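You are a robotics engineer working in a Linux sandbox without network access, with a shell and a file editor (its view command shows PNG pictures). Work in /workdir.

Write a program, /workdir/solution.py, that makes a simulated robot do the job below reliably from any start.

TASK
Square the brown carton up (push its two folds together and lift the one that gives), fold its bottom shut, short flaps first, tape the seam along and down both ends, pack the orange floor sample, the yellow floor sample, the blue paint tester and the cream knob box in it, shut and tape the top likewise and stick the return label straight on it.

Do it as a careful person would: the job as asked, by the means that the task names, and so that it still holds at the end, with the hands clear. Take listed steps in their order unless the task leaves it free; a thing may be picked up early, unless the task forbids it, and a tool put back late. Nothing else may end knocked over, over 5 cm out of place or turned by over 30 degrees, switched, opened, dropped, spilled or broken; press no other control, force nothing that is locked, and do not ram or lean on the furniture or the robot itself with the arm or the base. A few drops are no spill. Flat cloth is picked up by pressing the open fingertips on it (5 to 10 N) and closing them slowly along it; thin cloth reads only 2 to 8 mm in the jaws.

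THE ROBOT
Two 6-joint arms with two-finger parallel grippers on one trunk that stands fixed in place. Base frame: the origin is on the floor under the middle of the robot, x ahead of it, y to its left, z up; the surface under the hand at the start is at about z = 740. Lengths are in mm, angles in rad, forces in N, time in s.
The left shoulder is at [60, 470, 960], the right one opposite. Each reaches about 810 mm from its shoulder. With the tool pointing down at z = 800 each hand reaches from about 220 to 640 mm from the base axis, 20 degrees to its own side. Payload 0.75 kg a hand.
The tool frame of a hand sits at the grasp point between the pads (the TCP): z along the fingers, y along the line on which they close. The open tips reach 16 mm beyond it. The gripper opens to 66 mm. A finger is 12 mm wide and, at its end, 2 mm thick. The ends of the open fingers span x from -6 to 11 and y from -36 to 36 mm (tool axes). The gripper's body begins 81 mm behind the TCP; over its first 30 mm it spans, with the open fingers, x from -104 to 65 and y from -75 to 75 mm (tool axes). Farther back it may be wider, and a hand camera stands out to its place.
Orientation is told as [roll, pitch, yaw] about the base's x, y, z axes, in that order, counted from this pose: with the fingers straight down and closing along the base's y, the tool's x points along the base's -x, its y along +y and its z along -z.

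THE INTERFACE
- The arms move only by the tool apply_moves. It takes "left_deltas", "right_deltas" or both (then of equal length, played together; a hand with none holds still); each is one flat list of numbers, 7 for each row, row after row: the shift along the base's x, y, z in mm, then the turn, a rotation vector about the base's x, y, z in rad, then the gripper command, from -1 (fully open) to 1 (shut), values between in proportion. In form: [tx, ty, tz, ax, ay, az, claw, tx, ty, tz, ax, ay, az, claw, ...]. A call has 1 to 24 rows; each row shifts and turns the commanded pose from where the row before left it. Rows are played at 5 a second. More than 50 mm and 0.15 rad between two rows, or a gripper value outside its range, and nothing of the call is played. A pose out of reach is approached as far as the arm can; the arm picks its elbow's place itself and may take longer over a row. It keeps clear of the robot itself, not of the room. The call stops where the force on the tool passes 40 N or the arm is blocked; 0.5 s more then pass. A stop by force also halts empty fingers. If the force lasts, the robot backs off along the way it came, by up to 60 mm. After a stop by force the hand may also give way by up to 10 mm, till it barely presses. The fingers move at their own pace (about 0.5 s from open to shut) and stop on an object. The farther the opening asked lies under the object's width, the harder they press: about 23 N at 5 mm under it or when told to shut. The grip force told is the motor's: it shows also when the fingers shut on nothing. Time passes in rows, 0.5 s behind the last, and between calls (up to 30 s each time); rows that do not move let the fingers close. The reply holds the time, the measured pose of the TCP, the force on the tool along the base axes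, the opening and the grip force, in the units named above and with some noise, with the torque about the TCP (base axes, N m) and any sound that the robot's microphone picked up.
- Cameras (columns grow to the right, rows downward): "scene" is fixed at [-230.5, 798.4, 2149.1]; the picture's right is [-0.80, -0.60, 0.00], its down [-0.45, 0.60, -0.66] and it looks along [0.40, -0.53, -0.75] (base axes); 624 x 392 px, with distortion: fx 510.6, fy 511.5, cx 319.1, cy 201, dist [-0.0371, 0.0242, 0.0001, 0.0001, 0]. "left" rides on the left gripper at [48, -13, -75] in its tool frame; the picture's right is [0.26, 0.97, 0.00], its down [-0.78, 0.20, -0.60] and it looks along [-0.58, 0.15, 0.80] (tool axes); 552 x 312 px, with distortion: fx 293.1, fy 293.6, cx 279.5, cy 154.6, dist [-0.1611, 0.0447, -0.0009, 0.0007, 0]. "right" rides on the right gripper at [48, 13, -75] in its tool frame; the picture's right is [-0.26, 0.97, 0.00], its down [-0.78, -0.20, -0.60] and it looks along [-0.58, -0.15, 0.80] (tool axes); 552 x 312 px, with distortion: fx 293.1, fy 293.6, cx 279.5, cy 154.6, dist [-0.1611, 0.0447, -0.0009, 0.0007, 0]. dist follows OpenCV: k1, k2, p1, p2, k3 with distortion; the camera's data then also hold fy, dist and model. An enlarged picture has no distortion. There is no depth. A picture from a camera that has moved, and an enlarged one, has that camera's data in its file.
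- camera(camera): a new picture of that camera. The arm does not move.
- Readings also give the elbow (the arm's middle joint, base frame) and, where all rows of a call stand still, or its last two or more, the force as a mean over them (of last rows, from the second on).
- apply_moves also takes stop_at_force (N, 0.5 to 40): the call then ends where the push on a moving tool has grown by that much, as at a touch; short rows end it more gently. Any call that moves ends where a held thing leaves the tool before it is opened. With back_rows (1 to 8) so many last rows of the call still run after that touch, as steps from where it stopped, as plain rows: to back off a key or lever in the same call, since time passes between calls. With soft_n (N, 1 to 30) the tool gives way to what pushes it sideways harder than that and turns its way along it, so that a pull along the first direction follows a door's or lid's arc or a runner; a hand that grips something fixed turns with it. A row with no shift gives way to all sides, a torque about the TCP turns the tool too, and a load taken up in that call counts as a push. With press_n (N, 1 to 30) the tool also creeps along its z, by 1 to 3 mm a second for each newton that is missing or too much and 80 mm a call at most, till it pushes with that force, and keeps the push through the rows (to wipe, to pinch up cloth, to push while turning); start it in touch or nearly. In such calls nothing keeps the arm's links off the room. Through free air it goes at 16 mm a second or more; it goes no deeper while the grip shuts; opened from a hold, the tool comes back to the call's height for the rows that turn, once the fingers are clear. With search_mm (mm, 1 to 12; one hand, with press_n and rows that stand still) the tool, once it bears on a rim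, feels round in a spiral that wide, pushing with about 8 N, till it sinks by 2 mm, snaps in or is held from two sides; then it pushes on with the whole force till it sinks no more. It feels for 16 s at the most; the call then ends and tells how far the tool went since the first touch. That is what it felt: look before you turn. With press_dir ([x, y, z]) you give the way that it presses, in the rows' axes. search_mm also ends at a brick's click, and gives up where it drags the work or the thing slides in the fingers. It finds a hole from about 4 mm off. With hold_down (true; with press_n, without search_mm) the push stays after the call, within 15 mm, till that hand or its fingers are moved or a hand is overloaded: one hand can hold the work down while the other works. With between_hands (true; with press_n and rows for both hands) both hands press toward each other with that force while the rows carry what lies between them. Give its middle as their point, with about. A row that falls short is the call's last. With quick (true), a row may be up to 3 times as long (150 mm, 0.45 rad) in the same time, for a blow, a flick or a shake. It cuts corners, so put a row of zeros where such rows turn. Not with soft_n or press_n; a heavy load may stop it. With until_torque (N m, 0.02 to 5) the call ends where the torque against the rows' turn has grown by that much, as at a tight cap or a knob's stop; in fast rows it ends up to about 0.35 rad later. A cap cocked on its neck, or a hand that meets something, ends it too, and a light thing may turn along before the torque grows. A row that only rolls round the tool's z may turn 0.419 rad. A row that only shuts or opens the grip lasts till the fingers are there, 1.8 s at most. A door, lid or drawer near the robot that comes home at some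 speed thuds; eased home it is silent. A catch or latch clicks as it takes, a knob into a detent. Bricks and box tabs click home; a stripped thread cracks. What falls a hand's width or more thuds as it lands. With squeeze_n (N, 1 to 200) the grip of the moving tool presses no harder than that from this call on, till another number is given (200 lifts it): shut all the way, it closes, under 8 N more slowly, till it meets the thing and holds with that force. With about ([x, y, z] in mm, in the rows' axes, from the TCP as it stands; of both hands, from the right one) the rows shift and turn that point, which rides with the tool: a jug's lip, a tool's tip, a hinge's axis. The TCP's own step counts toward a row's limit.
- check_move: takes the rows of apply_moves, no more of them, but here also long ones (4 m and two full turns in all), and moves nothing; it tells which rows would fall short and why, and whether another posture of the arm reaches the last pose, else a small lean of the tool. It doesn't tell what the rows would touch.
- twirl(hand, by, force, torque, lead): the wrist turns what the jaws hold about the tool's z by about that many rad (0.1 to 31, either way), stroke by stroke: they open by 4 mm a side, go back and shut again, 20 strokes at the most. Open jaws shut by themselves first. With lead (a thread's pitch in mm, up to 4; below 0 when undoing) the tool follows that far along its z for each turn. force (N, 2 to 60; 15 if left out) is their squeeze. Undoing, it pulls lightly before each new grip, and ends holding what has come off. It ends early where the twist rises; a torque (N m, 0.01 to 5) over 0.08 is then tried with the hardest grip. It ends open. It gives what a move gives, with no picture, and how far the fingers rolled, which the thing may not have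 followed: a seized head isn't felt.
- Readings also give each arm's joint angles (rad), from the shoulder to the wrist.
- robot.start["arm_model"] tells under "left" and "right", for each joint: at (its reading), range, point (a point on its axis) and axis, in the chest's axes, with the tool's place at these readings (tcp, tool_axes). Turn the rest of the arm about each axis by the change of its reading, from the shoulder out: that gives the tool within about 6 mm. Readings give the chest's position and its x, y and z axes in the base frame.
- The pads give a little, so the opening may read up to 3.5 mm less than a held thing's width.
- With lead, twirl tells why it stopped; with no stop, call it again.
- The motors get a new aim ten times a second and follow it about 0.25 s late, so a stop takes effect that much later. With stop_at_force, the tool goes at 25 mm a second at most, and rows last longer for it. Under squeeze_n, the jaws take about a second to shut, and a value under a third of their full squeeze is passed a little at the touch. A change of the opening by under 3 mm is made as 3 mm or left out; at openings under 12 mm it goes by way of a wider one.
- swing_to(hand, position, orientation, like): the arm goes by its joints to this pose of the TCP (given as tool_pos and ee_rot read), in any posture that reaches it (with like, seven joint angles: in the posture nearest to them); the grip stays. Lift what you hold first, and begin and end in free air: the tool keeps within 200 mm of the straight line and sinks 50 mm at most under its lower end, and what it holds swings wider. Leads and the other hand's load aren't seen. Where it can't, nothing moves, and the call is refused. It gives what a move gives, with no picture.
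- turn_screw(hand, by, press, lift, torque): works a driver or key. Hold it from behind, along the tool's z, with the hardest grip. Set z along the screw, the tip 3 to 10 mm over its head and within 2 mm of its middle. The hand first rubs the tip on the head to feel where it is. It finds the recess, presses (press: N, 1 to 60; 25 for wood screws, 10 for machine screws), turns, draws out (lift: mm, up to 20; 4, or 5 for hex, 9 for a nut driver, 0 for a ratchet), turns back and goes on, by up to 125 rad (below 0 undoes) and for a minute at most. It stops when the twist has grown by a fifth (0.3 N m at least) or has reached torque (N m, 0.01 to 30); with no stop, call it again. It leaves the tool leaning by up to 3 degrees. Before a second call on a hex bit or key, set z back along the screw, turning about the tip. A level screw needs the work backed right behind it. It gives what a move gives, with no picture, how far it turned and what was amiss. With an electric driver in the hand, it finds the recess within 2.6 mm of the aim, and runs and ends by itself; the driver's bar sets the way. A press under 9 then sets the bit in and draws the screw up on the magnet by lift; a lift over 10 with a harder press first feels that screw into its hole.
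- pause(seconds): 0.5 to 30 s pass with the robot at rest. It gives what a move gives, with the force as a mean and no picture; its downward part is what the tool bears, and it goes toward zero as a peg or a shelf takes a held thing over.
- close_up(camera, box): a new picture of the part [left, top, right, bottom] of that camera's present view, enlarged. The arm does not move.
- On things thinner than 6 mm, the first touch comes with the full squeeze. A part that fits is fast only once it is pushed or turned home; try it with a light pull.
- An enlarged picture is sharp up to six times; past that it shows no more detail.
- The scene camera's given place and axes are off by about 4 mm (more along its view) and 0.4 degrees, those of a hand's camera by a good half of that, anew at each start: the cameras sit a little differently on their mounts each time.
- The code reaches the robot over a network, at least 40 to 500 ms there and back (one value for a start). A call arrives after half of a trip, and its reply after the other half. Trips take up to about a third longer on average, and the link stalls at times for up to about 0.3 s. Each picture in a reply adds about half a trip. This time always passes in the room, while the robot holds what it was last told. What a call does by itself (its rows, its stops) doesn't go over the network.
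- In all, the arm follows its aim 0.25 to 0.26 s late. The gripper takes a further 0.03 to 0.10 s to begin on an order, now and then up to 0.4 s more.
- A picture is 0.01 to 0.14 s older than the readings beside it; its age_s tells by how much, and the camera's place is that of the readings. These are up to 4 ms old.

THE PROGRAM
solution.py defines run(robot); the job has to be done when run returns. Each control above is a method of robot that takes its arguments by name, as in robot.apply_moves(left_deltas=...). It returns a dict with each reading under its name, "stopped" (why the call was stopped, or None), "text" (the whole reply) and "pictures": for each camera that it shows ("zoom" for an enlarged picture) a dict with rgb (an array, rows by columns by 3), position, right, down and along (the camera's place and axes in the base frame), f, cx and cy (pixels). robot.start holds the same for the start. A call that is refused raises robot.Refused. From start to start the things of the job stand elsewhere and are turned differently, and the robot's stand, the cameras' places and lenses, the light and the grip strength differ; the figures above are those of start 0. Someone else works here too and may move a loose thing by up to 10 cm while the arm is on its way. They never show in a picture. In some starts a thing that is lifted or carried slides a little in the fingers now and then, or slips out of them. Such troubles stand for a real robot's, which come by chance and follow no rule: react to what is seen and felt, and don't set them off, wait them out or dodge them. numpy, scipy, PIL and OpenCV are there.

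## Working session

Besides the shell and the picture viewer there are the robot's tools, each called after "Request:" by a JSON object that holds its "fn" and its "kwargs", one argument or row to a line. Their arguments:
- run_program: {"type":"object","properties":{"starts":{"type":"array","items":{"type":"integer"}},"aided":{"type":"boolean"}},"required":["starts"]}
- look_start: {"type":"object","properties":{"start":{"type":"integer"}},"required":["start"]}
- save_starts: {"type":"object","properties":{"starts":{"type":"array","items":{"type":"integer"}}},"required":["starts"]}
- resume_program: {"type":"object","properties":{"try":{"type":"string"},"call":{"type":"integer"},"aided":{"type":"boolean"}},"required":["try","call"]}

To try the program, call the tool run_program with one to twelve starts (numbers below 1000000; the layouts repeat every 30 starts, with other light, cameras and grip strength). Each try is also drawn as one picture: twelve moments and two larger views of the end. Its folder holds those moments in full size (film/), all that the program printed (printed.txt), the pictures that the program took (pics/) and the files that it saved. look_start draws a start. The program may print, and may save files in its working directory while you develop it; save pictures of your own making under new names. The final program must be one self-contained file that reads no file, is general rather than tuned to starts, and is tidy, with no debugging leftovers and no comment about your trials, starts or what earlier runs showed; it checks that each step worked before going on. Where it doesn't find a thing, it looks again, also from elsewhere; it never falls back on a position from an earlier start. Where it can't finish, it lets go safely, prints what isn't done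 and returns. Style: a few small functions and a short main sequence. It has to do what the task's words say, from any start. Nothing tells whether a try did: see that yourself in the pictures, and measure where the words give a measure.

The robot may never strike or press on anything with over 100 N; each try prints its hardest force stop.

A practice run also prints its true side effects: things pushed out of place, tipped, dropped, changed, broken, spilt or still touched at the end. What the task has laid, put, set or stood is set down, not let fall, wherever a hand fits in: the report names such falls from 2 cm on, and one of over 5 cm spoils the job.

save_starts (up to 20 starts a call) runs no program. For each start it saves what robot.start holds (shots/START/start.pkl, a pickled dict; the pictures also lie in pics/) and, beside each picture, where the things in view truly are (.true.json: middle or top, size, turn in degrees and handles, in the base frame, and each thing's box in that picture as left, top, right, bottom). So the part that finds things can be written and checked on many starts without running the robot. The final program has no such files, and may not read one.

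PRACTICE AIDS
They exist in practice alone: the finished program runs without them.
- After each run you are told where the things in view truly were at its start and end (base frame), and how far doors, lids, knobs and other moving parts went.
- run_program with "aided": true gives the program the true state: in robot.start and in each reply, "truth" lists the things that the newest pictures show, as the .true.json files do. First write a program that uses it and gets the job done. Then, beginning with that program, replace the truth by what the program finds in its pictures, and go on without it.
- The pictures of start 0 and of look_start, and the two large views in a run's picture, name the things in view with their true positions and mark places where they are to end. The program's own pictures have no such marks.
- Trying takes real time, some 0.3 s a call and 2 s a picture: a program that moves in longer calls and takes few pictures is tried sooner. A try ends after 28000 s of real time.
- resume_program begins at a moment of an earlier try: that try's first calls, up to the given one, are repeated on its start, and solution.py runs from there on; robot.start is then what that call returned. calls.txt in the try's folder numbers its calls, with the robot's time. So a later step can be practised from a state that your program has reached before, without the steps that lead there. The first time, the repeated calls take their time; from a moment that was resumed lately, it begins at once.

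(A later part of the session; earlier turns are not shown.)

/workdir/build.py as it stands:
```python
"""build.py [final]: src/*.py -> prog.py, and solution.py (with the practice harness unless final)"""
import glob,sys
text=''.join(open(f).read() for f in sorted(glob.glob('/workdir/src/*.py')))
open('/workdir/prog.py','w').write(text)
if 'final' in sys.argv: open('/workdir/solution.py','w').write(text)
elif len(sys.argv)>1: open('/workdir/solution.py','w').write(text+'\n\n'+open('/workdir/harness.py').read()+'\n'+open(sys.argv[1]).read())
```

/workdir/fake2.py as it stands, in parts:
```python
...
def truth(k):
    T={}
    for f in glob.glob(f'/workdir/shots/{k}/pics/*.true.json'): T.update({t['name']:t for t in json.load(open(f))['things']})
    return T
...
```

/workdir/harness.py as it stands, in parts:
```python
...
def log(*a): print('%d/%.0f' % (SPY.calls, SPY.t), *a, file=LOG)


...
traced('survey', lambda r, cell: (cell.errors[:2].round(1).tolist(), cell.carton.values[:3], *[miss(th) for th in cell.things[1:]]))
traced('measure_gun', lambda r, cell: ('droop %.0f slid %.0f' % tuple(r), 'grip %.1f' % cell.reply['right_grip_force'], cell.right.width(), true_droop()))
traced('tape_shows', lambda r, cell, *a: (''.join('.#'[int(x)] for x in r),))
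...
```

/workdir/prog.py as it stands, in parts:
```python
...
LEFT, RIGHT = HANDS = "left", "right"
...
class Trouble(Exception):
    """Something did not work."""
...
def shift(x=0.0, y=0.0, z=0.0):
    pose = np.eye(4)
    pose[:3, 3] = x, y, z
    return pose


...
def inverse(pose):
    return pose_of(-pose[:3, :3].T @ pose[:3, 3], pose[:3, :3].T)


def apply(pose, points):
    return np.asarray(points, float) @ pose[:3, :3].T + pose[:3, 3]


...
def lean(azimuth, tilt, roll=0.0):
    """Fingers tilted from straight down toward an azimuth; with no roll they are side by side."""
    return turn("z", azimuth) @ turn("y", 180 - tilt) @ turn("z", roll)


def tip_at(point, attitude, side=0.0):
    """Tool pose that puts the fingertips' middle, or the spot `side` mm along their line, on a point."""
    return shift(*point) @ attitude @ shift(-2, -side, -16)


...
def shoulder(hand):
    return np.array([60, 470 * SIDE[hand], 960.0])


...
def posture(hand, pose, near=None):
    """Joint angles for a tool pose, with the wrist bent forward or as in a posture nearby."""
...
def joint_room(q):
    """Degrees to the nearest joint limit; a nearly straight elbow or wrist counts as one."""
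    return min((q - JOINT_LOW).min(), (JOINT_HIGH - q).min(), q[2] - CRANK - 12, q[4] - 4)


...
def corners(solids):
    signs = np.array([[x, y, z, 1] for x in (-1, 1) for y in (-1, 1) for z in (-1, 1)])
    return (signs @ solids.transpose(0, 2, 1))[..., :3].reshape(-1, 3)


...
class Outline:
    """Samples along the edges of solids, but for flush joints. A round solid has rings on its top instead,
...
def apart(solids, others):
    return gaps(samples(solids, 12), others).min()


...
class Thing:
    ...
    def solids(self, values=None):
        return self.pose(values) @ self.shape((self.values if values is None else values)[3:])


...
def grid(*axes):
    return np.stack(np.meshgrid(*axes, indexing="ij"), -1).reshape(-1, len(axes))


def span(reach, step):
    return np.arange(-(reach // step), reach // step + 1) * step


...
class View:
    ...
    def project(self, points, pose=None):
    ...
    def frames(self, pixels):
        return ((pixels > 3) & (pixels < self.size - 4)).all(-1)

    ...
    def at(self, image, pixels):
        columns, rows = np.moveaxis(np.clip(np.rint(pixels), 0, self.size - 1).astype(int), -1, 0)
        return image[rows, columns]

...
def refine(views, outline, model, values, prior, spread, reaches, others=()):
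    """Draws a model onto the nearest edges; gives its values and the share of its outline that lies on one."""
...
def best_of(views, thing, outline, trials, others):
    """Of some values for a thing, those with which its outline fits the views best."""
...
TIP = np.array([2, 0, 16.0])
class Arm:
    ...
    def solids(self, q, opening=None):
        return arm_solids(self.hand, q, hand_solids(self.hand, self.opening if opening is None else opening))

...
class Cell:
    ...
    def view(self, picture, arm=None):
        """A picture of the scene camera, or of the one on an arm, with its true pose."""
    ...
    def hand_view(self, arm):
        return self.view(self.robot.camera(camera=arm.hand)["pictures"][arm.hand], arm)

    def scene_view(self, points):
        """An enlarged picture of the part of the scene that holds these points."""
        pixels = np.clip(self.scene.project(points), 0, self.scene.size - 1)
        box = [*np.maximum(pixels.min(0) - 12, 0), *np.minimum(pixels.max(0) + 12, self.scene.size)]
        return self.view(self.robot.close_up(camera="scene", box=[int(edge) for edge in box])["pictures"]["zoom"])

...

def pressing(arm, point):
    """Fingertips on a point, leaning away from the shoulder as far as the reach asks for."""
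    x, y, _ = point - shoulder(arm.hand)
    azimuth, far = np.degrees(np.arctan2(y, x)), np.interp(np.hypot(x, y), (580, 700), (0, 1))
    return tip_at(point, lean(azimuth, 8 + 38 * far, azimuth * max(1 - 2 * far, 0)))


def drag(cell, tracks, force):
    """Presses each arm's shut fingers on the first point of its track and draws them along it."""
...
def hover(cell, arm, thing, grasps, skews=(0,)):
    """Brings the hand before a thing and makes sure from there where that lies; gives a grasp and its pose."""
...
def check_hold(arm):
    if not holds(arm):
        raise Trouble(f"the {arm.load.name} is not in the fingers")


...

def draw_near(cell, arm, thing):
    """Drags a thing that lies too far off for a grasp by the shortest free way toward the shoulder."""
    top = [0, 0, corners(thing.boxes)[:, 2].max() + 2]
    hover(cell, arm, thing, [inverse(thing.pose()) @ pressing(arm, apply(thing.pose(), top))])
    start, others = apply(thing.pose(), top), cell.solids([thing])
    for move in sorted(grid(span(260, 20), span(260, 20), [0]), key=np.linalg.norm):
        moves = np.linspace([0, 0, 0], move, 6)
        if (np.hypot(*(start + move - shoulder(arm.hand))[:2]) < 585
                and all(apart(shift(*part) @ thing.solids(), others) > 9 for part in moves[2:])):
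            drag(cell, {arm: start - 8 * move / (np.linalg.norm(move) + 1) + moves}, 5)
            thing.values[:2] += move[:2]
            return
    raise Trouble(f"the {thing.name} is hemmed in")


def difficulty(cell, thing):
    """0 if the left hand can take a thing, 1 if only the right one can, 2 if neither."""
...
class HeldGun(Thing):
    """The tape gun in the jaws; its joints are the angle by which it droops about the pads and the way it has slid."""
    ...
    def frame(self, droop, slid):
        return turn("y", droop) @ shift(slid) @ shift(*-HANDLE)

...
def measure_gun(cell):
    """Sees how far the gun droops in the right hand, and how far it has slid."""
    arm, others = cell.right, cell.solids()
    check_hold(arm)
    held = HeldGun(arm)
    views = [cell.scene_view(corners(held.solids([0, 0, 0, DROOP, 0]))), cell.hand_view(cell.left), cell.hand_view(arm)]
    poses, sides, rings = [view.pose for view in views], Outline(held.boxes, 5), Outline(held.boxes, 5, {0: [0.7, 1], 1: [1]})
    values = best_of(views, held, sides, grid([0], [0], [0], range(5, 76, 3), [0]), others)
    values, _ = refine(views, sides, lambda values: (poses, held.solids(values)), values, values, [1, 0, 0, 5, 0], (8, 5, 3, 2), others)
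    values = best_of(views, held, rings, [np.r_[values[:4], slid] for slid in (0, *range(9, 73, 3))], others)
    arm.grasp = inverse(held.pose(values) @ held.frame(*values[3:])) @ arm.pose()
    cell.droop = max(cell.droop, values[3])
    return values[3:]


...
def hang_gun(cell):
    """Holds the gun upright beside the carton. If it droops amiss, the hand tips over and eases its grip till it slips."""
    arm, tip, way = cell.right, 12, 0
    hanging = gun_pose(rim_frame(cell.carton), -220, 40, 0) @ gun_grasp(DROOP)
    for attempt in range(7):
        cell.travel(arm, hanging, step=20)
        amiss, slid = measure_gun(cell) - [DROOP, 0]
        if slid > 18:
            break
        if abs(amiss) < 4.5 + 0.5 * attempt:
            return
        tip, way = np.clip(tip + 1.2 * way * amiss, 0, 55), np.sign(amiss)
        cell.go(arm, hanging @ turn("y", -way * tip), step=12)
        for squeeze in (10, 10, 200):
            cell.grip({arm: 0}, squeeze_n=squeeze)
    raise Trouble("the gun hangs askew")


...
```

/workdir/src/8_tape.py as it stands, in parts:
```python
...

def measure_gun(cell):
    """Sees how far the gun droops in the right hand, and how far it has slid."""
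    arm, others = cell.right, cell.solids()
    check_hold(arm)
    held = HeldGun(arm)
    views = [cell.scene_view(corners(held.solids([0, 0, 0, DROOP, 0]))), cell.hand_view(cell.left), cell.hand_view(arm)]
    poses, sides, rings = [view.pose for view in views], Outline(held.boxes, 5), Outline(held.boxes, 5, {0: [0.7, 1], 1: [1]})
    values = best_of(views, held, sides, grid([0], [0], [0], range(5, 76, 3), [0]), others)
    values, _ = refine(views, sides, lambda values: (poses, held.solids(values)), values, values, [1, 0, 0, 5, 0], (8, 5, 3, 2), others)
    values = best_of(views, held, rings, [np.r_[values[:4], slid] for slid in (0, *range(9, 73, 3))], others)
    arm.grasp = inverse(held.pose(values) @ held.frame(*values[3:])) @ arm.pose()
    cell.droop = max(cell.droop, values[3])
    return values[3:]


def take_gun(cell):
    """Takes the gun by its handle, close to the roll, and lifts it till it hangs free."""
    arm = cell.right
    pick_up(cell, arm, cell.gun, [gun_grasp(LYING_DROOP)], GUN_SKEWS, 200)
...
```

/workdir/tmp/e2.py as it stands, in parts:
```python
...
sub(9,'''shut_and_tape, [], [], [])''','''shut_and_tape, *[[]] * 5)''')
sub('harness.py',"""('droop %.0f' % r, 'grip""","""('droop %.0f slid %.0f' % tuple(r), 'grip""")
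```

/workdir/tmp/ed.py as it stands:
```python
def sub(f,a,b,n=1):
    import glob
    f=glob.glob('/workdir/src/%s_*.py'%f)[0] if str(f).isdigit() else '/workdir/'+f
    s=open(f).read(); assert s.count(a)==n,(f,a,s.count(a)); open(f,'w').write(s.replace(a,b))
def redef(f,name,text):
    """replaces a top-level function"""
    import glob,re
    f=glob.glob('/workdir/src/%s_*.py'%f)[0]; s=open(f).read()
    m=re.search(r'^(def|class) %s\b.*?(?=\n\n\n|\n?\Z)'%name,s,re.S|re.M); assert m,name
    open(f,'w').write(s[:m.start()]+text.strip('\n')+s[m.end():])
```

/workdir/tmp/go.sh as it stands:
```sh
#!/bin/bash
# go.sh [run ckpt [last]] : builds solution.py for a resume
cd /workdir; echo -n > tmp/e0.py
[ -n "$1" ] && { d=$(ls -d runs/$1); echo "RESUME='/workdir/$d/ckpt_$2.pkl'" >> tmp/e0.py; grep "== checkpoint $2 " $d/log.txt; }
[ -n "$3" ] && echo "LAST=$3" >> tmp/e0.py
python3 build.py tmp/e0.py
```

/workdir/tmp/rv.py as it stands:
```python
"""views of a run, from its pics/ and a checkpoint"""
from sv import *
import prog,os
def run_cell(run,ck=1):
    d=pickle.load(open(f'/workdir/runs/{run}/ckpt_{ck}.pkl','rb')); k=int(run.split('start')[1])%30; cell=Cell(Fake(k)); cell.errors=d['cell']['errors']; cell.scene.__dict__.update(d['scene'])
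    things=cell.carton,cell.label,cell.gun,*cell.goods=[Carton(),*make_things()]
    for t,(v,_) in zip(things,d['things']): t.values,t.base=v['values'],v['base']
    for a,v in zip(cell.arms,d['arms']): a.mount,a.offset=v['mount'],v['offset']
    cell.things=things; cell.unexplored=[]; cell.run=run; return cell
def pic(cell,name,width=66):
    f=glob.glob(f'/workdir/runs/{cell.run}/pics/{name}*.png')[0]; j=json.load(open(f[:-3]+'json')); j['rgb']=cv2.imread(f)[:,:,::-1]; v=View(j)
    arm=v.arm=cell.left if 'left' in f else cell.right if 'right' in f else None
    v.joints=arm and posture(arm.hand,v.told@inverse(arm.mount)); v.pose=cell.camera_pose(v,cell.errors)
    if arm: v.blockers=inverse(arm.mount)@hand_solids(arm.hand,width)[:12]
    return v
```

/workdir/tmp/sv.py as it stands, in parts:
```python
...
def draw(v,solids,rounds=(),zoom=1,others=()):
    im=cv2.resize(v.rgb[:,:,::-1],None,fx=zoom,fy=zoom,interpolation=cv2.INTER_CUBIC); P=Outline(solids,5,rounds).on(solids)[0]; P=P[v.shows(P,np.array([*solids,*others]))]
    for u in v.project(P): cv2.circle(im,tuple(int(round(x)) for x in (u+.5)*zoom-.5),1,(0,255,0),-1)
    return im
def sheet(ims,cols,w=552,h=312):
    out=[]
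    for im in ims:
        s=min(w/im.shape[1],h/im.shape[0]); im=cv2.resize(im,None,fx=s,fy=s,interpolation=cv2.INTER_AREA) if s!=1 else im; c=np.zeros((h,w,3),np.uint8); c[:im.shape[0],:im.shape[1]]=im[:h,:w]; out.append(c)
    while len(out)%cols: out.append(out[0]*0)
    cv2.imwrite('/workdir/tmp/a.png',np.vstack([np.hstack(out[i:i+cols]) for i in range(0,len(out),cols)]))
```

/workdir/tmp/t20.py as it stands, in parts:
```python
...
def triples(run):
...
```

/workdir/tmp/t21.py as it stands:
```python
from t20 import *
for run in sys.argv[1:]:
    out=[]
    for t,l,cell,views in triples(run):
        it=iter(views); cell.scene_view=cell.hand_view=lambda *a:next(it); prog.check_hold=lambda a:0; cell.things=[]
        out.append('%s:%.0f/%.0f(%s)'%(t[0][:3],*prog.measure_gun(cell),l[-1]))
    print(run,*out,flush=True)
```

```bash
cd /workdir/tmp; python3 - <<'EOF'
from ed import *
sub(8,"(0, *range(9, 73, 3))","(0, *range(27, 73, 3))")
sub(8,"if slid > 18:","if slid:")
EOF
cd ..; python3 build.py; cd tmp; (timeout 550 python3 t21.py 097_start18 097_start2 097_start9 096_start6 096_start7 096_start3 &  timeout 550 python3 t21.py 097_start11 097_start12 097_start14  096_start8 096_start10; wait) 2>&1 | cut -c1-200 | grep -v "^ "; cat off.py; cat t13.py
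```

```text
097_start11 378:17/0(24) 384:23/0(25) 393:29/0(31) 401:35/0(37) 681:29/0(29) 686:28/0(29) 694:29/0(31) 702:41/0(42)
097_start18 354:20/0(20) 361:19/0(21) 369:28/0(29) 377:38/0(40) 647:20/0(21) 652:20/0(20) 661:26/0(27) 669:38/0(39) 679:34/60(36) 768:20/0(20) 773:19/0(20) 781:30/0(31) 789:32/0(34)
097_start12 300:16/0(21) 305:22/0(21) 314:26/0(28) 322:38/0(41) 594:21/0(20) 599:20/0(21) 607:29/0(29) 615:37/0(38)
097_start2 318:36/0(33) 323:35/0(34) 602:44/0(42) 607:42/0(42) 615:39/27(38)
097_start14 286:23/0(22) 291:20/0(22) 299:29/0(30) 308:36/0(38) 572:23/0(21) 577:19/0(22) 585:28/0(30) 594:35/0(37)
097_start9 294:21/0(20) 300:20/0(21) 308:26/0(25) 316:41/0(42) 325:41/0(42) 606:21/0(21) 611:20/0(20) 619:29/0(28) 627:38/0(39)
096_start8 357:24/0(21) 363:21/0(22) 371:32/0(33) 637:20/0(20) 642:21/0(21) 650:31/0(31)
096_start6 346:20/0(20) 352:19/0(21) 361:28/0(28) 369:34/0(35) 631:20/0(20) 636:20/0(20) 644:26/0(27) 652:38/0(38)
096_start10 320:35/0(32) 326:32/0(32) 588:35/0(33) 593:32/36(33) 677:27/0(26) 682:26/0(26) 690:31/45(31) 772:33/0(33) 777:32/42(32)
096_start7 363:20/0(22) 368:22/66(23) 376:35/69(35) 633:20/0(21) 638:21/36(21) 646:32/0(33)
096_start3 350:20/0(20) 355:20/0(20) 364:30/0(30) 372:35/0(35) 635:20/0(20) 640:21/0(20) 648:29/0(28) 656:35/0(35)
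"""offline world from the truth, with a watcher of joint room and clearance"""
from t8 import *
import prog
GUNS={5:(420,-330,-5),14:(502,-318,5),18:(470,-480,0),25:(452,-318,5),27:(560,-370,0),29:(480,-360,0)}
def world(k):
    r=Fake(k); cell=Cell(r); T=truth(k); T.setdefault('red tape gun',{'centre':GUNS.get(k,(0,0,0))[:2],'yaw':GUNS.get(k,(0,0,0))[2]}); T.setdefault('blue paint tester',{'centre':(560,260),'yaw':0})
    cell.things=[cell.carton]+make_things(); cell.label,cell.gun,*cell.goods=cell.things[1:]
    for th in cell.things: th.values[:3]=tv(T,th)
    cell.wall=min(cell.wall,cell.gun.values[1]-180); cell.unexplored=[]; cell.worst={}; cell.but=[cell.carton]
    def watch(rows):
        for a in cell.arms:
            if a.hand not in rows: continue
            q=r.q[a.hand]; o=cell.right if a is cell.left else cell.left; j=np.r_[q-JOINT_LOW,JOINT_HIGH-q,q[2]-CRANK-12,q[4]-4]
            V={'q%d'%[0,1,2,3,4,5,0,1,2,3,4,5,2,4][j.argmin()]:j.min(),'plat':a.clearance([q],cell.fixtures()[:1],r.w[a.hand])[0],'wall':a.clearance([q],cell.fixtures()[1:2],r.w[a.hand])[0],'arm':a.clearance([q],o.solids(r.q[o.hand],r.w[o.hand]),r.w[a.hand])[0]}
            for th in cell.things:
                if th not in cell.but and th is not a.load: V[th.name[:5]]=a.clearance([q],th.solids(),r.w[a.hand])[0]
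            for n,v in V.items(): n=a.hand[0].upper()+n; cell.worst[n]=min(cell.worst.get(n,99),v)
    r.watch=watch; return r,cell
def report(cell,tag,lim=15):
    w={n:round(v) for n,v in cell.worst.items() if v<(0 if n[1]=='q' else lim)}; cell.worst={}
    return ' %s%s'%(tag,str(w).replace("'","").replace(': ','=')) if w else ''
from off import *
prog.watch_carton=lambda *a,**k: True
prog.is_there=lambda *a,**k: 1
def mg(cell):
    cell.n=getattr(cell,'n',0)+1; d=(50,50,35)[(cell.n-1)%3]; cell.right.grasp=gun_grasp(d); cell.droop=50; return d
prog.measure_gun=mg; prog.check_grasp=lambda *a: 0; prog.check_pinch=lambda *a: 0
Cell.hand_view=lambda *a: None; Cell.scene_view=lambda *a: None
Arm.width=lambda s: breadth(s.load) if s.load else s.reading[s.hand+'_gripper_width'] if s.opening else s.fake
Arm.fake=0
pu=prog.pick_up
def pick(cell,arm,thing,*a):
    arm.fake=breadth(thing); cell.but=[cell.carton,thing]; pu(cell,arm,thing,*a); arm.fake=0
prog.pick_up=pick
def lg(cell): print('  let_go',sys.exc_info()[1]); raise SystemError
prog.let_go=lg
import time
prog.roller_lag=lambda cell: np.zeros(3)
ps=prog.press_shut
def press(cell,*a):
    try: ps(cell,*a)
    except Trouble as e:
        if 'did not shut' not in str(e): raise
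    cell.carton.values[:3]+=5,0,-3.5
prog.press_shut=press
for k in [int(a) for a in sys.argv[1:]] or range(30):
    r,cell=world(k); c=cell.carton; out=''; rest(cell); cell.worst={}; t0=time.time()
    def S(tag,f,*a):
        global out
        f(cell,*a); out+=report(cell,tag,6)
    try:
        S('clear',clear_bench); cell.but=[c]; rest(cell); p=roomiest(cell,FLAT_PLACES,(262,380),6); out+=' '+str(p)
        S('slide',slide,p); S('hook',raise_flap,2); c.values[FAR]=-38; S('lift',lift_wall); rest(cell); S('up',stand_up,FIRST_STAND); S('short',fold_short_flaps); S('long',fold_long_flaps,roomiest(cell,TAPING_STANDS-[0,0,6*c.sealed],(166,226),20))
        S('take',take_gun); S('start',start_tape); S('tape',run_tape,-52); S('end',end_tape); S('off',draw_off); S('put',put_gun_back); rest(cell); S('lay',lay_down,LYING); rest(cell); S('up2',stand_up,PACKING_STAND); rest(cell)
        for t in cell.goods: S('stow',stow,t)
        S('short2',fold_short_flaps); S('long2',fold_long_flaps,roomiest(cell,TAPING_STANDS-[0,0,6*c.sealed],(166,226),20)); S('take',take_gun); S('start',start_tape); S('tape',run_tape,-52); S('end',end_tape); S('off',draw_off); S('put',put_gun_back); rest(cell); S('slide2',slide,(400,10,15)); rest(cell); cell.but=[cell.label]; S('label',stick_label)
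    except (Trouble,SystemError) as e:
        import traceback; out+=' [%s %s]'%(e,[f.name for f in traceback.extract_tb(sys.exc_info()[2])][2:])
    print(k,out,r.n,round(r.t),'%.0fs'%(time.time()-t0),flush=True)
```

```bash
cd /workdir/tmp; cat > t22.py <<'EOF'
from t20 import *
ims=[]
for run,key in (('096_start10','593'),('096_start10','777'),('096_start7','368'),('096_start7','638')):
    for t,l,cell,views in triples(run):
        if t[0][:3]!=key: continue
        held=HeldGun(cell.right); poses,outline=[v.pose for v in views],Outline(held.boxes,5)
        v=best_of(views,held,outline,grid([0],[0],[0],range(5,76,3),[0]),()); 
        v2,fit=refine(views,outline,lambda values:(poses,held.solids(values)),v,v,[1,0,0,5,0],(8,5,3,2),())
        held.boxes=cell.gun.boxes
        ims+=[draw(w,held.solids(v2),cell.gun.rounds) for w in views]
sheet(ims,3,400,230)
EOF
timeout 300 python3 t22.py
```

```text
(no output)
```

View /workdir/tmp/a.png

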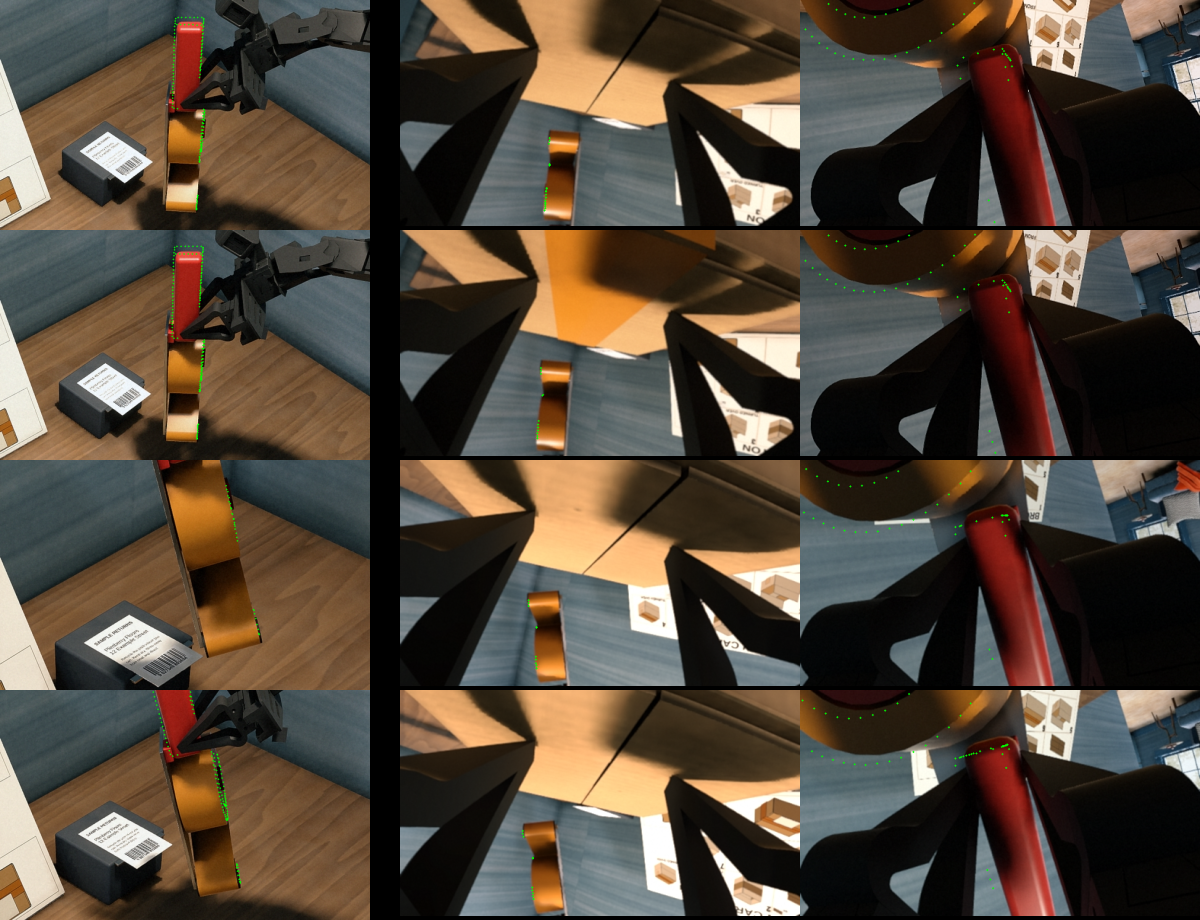

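```bash
cd /workdir/tmp; cat > t23.py <<'EOF'
from t20 import *
import pickle
for run in sys.argv[1:]:
    out=[]
    try:
      for t,l,cell,views in triples(run):
        held=HeldGun(cell.right); d=float(l[3]) if l[3]!='?' else 30
        v=views[2]; xs=np.arange(-80,10,1.5); P=apply(held.base@held.frame(d,0),grid(xs,(-33,-29,-25),[46]))
        rgb=v.at(cv2.blur(v.rgb,(3,3)),v.project(P))+8.0; red=np.median(np.log(rgb[:,0]/rgb[:,1]).reshape(-1,3),1); ins=v.frames(v.project(P)).reshape(-1,3).all(1)
        base=np.median(red[:8]); k=np.argmin(np.r_[(red>0.65*base)[6:],False])+6
        out.append('%s:%.0f(%.1f %.1f %.0f)'%(t[0][:3],np.r_[xs,10][k]+59,base,np.median(red[k+2:k+10]) if k<55 else 0,xs[ins].max()+59))
    except FileNotFoundError: continue
    print(run,*out,flush=True)
EOF
(timeout 550 python3 t23.py 097_start18 097_start1 097_start2 097_start9 096_start6 096_start7 096_start3 &  timeout 550 python3 t23.py 097_start11 097_start12 097_start13 097_start14  096_start8 096_start10; wait) 2>&1 | cut -c1-260
```

```text
097_start11 378:-12(0.2 0.3 14) 384:-3(1.4 0.5 12) 393:-3(1.5 0.5 10) 401:-3(1.4 0.5 9) 681:-2(0.5 0.6 10) 686:-2(1.5 0.5 10) 694:-2(1.5 0.5 10) 702:0(1.2 0.5 8)
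097_start18 354:-12(0.2 0.1 16) 361:2(1.3 0.4 18) 369:2(1.4 0.5 15) 377:2(1.3 0.5 14) 647:-12(0.3 0.1 16) 652:0(1.4 0.4 16) 661:0(1.4 0.5 15) 669:-2(1.3 0.6 14) 679:64(1.5 0.0 15) 768:-12(0.4 0.1 16) 773:3(1.4 0.5 16) 781:2(1.4 0.5 15) 789:2(1.4 0.5 15)
097_start12 300:-8(0.8 0.4 16) 305:3(1.5 0.4 15) 314:3(1.5 0.5 15) 322:2(1.1 0.5 12) 594:-9(0.8 0.3 16) 599:3(1.5 0.5 16) 607:2(1.5 0.5 14) 615:2(1.3 0.5 12)
097_start1 334:-12(0.0 0.1 15) 339:0(1.3 0.5 15) 347:0(1.4 0.5 15) 355:-2(1.0 0.5 12) 364:2(0.9 0.6 12) 629:-12(0.0 0.0 16) 634:0(1.3 0.4 16) 642:0(1.4 0.5 15) 650:-2(1.3 0.5 12)
097_start13 319:0(1.3 0.5 14) 324:0(1.1 0.5 14) 333:3(0.9 0.5 14) 596:0(1.3 0.5 14) 601:0(1.1 0.5 14) 609:2(1.0 0.5 14) 617:2(1.3 0.5 14)
097_start2 318:16(0.9 0.5 16) 323:0(1.4 0.5 16) 602:3(1.2 0.7 16) 607:3(1.0 0.6 16) 615:9(0.9 0.6 16)
097_start14 286:-12(0.4 0.1 18) 291:3(1.4 0.4 20) 299:3(1.4 0.5 16) 308:2(0.9 0.5 16) 572:-12(0.4 0.2 18) 577:3(1.4 0.4 20) 585:3(1.4 0.5 16) 594:3(1.1 0.5 16)
097_start9 294:-12(0.7 0.3 15) 300:-2(1.4 0.4 15) 308:-2(1.5 0.5 14) 316:12(0.8 0.5 12) 325:9(0.8 0.5 12) 606:-12(0.6 0.3 15) 611:0(1.5 0.5 15) 619:0(1.5 0.5 14) 627:0(1.2 0.6 12)
096_start8 357:-12(0.3 0.1 16) 363:3(1.3 0.5 16) 371:2(1.4 0.5 15) 637:-12(0.4 0.1 16) 642:2(1.3 0.4 16) 650:0(1.3 0.5 15)
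096_start6 346:-12(0.4 0.2 20) 352:3(1.3 0.4 20) 361:3(1.4 0.5 18) 369:3(1.4 0.5 16) 631:-12(0.4 0.2 20) 636:2(1.4 0.4 20) 644:2(1.4 0.5 18) 652:0(1.4 0.5 16)
096_start10 320:69(0.6 0.0 20) 326:3(1.5 0.5 20) 588:69(0.6 0.0 20) 593:3(1.5 0.5 20) 677:3(0.2 0.4 20) 682:3(1.5 0.5 21) 690:2(1.4 0.6 20) 772:69(0.5 0.0 20) 777:3(1.4 0.5 20)
096_start7 363:-12(0.3 0.1 20) 368:4(1.4 0.5 18) 376:3(1.4 0.5 16) 633:-12(0.4 0.1 20) 638:4(1.4 0.5 20) 646:3(1.2 0.5 16)
096_start3 350:-10(0.3 0.2 18) 355:4(1.4 0.4 18) 364:3(1.4 0.5 16) 372:2(1.3 0.5 15) 635:-10(0.3 0.1 18) 640:2(1.4 0.4 18) 648:2(1.4 0.5 16) 656:0(1.3 0.5 15)
```

```bash
cd /workdir/tmp; cp ../src_bak14/8_tape.py ../src/8_tape.py; cat > e3.py <<'EOF'
from ed import *
redef(8,'measure_gun','''
def measure_gun(cell):
    """Sees how far the gun droops in the right hand, and that its red handle still ends at the fingers."""
    arm, others = cell.right, cell.solids()
    check_hold(arm)
    held = HeldGun(arm)
    views = [cell.scene_view(corners(held.solids())), cell.hand_view(cell.left), cell.hand_view(arm)]
    poses, outline = [view.pose for view in views], Outline(held.solids(), 5)
    values = best_of(views, held, outline, grid([0], [0], [0], range(5, 76, 3)), others)
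    values, _ = refine(views, outline, lambda values: (poses, held.solids(values)), values, values, [1, 0, 0, 5], (8, 5, 3, 2), others)
    pose = held.pose(values) @ held.frame(values[3])
    arm.grasp, cell.droop = inverse(pose) @ arm.pose(), max(cell.droop, values[3])
    beyond = views[2].project(apply(pose, grid(range(-49, -42, 2), (-33, -29, -25), [46])))
    red, green, _ = np.median(views[2].at(views[2].rgb, beyond), 0) + 8
    if red > 2.6 * green:
        raise Trouble("the gun has slid in the fingers")
    return values[3]
''')
sub('harness.py',"""('droop %.0f slid %.0f' % tuple(r), 'grip""","""('droop %.0f' % r, 'grip""")
EOF
python3 e3.py; cd ..; python3 build.py; cat > tmp/t21.py <<'EOF'
from t20 import *
for run in sys.argv[1:]:
    out=[]
    try:
      for t,l,cell,views in triples(run):
        it=iter(views); cell.scene_view=cell.hand_view=lambda *a:next(it); prog.check_hold=lambda a:0; cell.things=[]
        try: out.append('%.0f'%prog.measure_gun(cell))
        except Trouble: out.append(t[0]+'SLID')
    except FileNotFoundError: continue
    print(run,*out,flush=True)
EOF
cd tmp; (timeout 550 python3 t21.py $(cd ../runs; ls -d 097*) &  timeout 550 python3 t21.py $(cd ../runs; ls -d 096* 095*); wait) 2>&1 | cut -c1-200 | grep -v "^ "
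```

```text
097_start1 23 22 23 44 41 20 20 25 39
095_start0 58 56 20 59 57 16 59 57 20
095_start11 21 19 25 23 24 23
097_start11 17 23 29 35 29 28 29 41
097_start12 16 22 26 38 21 20 29 37
095_start4 20 21 20 21 23 21 20 21
095_start5 53 47 32 53 48 29
097_start13 56 54 39 56 54 42 36
095_start6 20 19
095_start7 19 20 21 22 20 20
097_start14 23 20 29 36 23 19 28 35
097_start16 23 24 47 46 33 21 20 25 44 44 35
096_start0 62 58 33 62 58 32 59 57 33 59 57 32
096_start1 23 23 23 44 43 34
097_start18 20 19 28 38 20 20 26 38 679_zoomSLID 20 19 30 32
096_start10 35 32 35 32 27 26 31 33 32
097_start2 36 35 44 42 39
096_start3 20 20 30 35 20 21 29 35
097_start9 21 20 26 41 41 21 20 29 38
096_start4 23 21 27 42 42 20 30 30 33
096_start6 20 19 28 34 20 20 26 38
096_start7 20 22 35 20 21 32
096_start8 24 21 32 20 21 31
```

```bash
cd /workdir/tmp; cat > t24.py <<'EOF'
from off import *
for z in (762,780,783):
    print(z,[(t,max(r for r in range(650,770) if joint_room(posture(RIGHT,tip_at([60+r,-470,z],lean(0,t))))>1.5)) for t in (40,46,50,55,60)])
import glob
for k in range(30):
    T=truth(k); print(k,[ (n.split()[0][0]+n.split()[1][0],round(min(np.hypot(t['centre'][0]-60,t['centre'][1]-s) for s in (470,-470)))) for n,t in T.items() if n.split()[0] in ('orange','yellow','blue','cream')],end='; ')
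EOF
timeout 100 python3 t24.py; grep -h "search paint\|survey" ../runs/097_start0/log.txt | head -4
```

```text
55/159 search paint tester [ 625. -145.    0.] miss [-2.  5.  0.]
55/159 survey [[1.1, -0.2, 0.3, -2.5, 0.1, 1.1], [0.8, 0.4, -0.0, -1.3, -2.2, -1.4]] [ 391. -185.   11.] [0. 4. 1.] [-1.  7. -1.] [-1.  2.  1.] [-0.  1.  1.] [-1.  4.  1.] [-1.  3.  0.]
143/352 search paint tester [693. -82.   0.] miss [-3. -1.  0.]
159/389 search paint tester [693. -80.   0.] miss [-3.  1.  0.]Traceback (most recent call last):
  File "/workdir/tmp/t24.py", line 3, in <module>
    print(z,[(t,max(r for r in range(650,770) if joint_room(posture(RIGHT,tip_at([60+r,-470,z],lean(0,t))))>1.5)) for t in (40,46,50,55,60)])
                ~~~^^^^^^^^^^^^^^^^^^^^^^^^^^^^^^^^^^^^^^^^^^^^^^^^^^^^^^^^^^^^^^^^^^^^^^^^^^^^^^^^^^^^^^^^^^^^^
ValueError: max() iterable argument is empty
```

```bash
cd /workdir/tmp; cat > t24.py <<'EOF'
from off import *
for z in (762,780,783):
    print(z,[(t,max([0]+[r for r in range(550,770) if joint_room(posture(RIGHT,tip_at([60+r,-470,z],lean(0,t))))>1.5])) for t in (40,46,50,55,60)])
print(posture(RIGHT,tip_at([60+725,-470,783],lean(0,50))),posture(RIGHT,tip_at([60+735,-470,783],lean(0,55))))
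for k in range(30):
    T=truth(k); print(k,max((round(min(np.hypot(t['centre'][0]-60,t['centre'][1]-s) for s in (470,-470))),n.split()[0][0]) for n,t in T.items() if n.split()[0] in ('orange','yellow','blue','cream')),end='; ')
EOF
timeout 100 python3 t24.py
```

```text
762 [(40, 706), (46, 716), (50, 721), (55, 0), (60, 0)]
780 [(40, 713), (46, 724), (50, 730), (55, 734), (60, 0)]
783 [(40, 714), (46, 725), (50, 731), (55, 735), (60, 0)]
[ 0.  60.9 55.   0.  14.1  0. ] [ 0.  62.3 55.2  0.   7.5  0. ]
0 (651, 'b'); 1 (707, 'b'); 2 (685, 'y'); 3 (688, 'b'); 4 (683, 'b'); 5 (708, 'c'); 6 (657, 'c'); 7 (630, 'y'); 8 (690, 'c'); 9 (575, 'o'); 10 (698, 'b'); 11 (661, 'b'); 12 (673, 'c'); 13 (661, 'o'); 14 (699, 'c'); 15 (659, 'c'); 16 (658, 'c'); 17 (663, 'b'); 18 (653, 'c'); 19 (589, 'b'); 20 (618, 'b'); 21 (695, 'c'); 22 (631, 'c'); 23 (639, 'y'); 24 (686, 'c'); 25 (604, 'c'); 26 (646, 'c'); 27 (603, 'y'); 28 (625, 'b'); 29 (636, 'c'); 
```

```bash
cd /workdir/tmp; cat > e4.py <<'EOF'
from ed import *
redef(6,'pressing','''
def pressing(arm, point):
    """Fingertips on a point, leaning away from the shoulder as far as the reach asks for."""
    x, y, _ = point - shoulder(arm.hand)
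    azimuth, far = np.degrees(np.arctan2(y, x)), np.interp(np.hypot(x, y), (580, 700, 720), (0, 1, 1.12))
    return tip_at(point, lean(azimuth, 8 + 38 * far, azimuth * max(1 - 2 * far, 0)))
''')
redef(7,'draw_near','''
def draw_near(cell, arm, thing):
    """Drags a thing that lies too far off for a grasp by the shortest free way toward the shoulder."""
    top = apply(thing.pose(), [0, 0, corners(thing.boxes)[:, 2].max() + 2])
    inward = (shoulder(arm.hand) - top) * [1, 1, 0]
    spots = [pressing(arm, top + near * inward / np.linalg.norm(inward)) for near in range(-8, 21, 2)]
    start, others = apply(hover(cell, arm, thing, inverse(thing.pose()) @ spots)[1], TIP), cell.solids([thing])
    for move in sorted(grid(span(260, 20), span(260, 20), [0]), key=np.linalg.norm):
        moves = np.linspace([0, 0, 0], move, 6)
        if (np.hypot(*thing.values[:2] + (move - shoulder(arm.hand))[:2]) < 585
                and all(apart(shift(*part) @ thing.solids(), others) > 9 for part in moves[2:])):
            drag(cell, {arm: start + moves}, 5)
            thing.values[:2] += move[:2]
            return
    raise Trouble(f"the {thing.name} is hemmed in")
''')
EOF
python3 e4.py; cd ..; tmp/go.sh
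```

```text
(no output)
```

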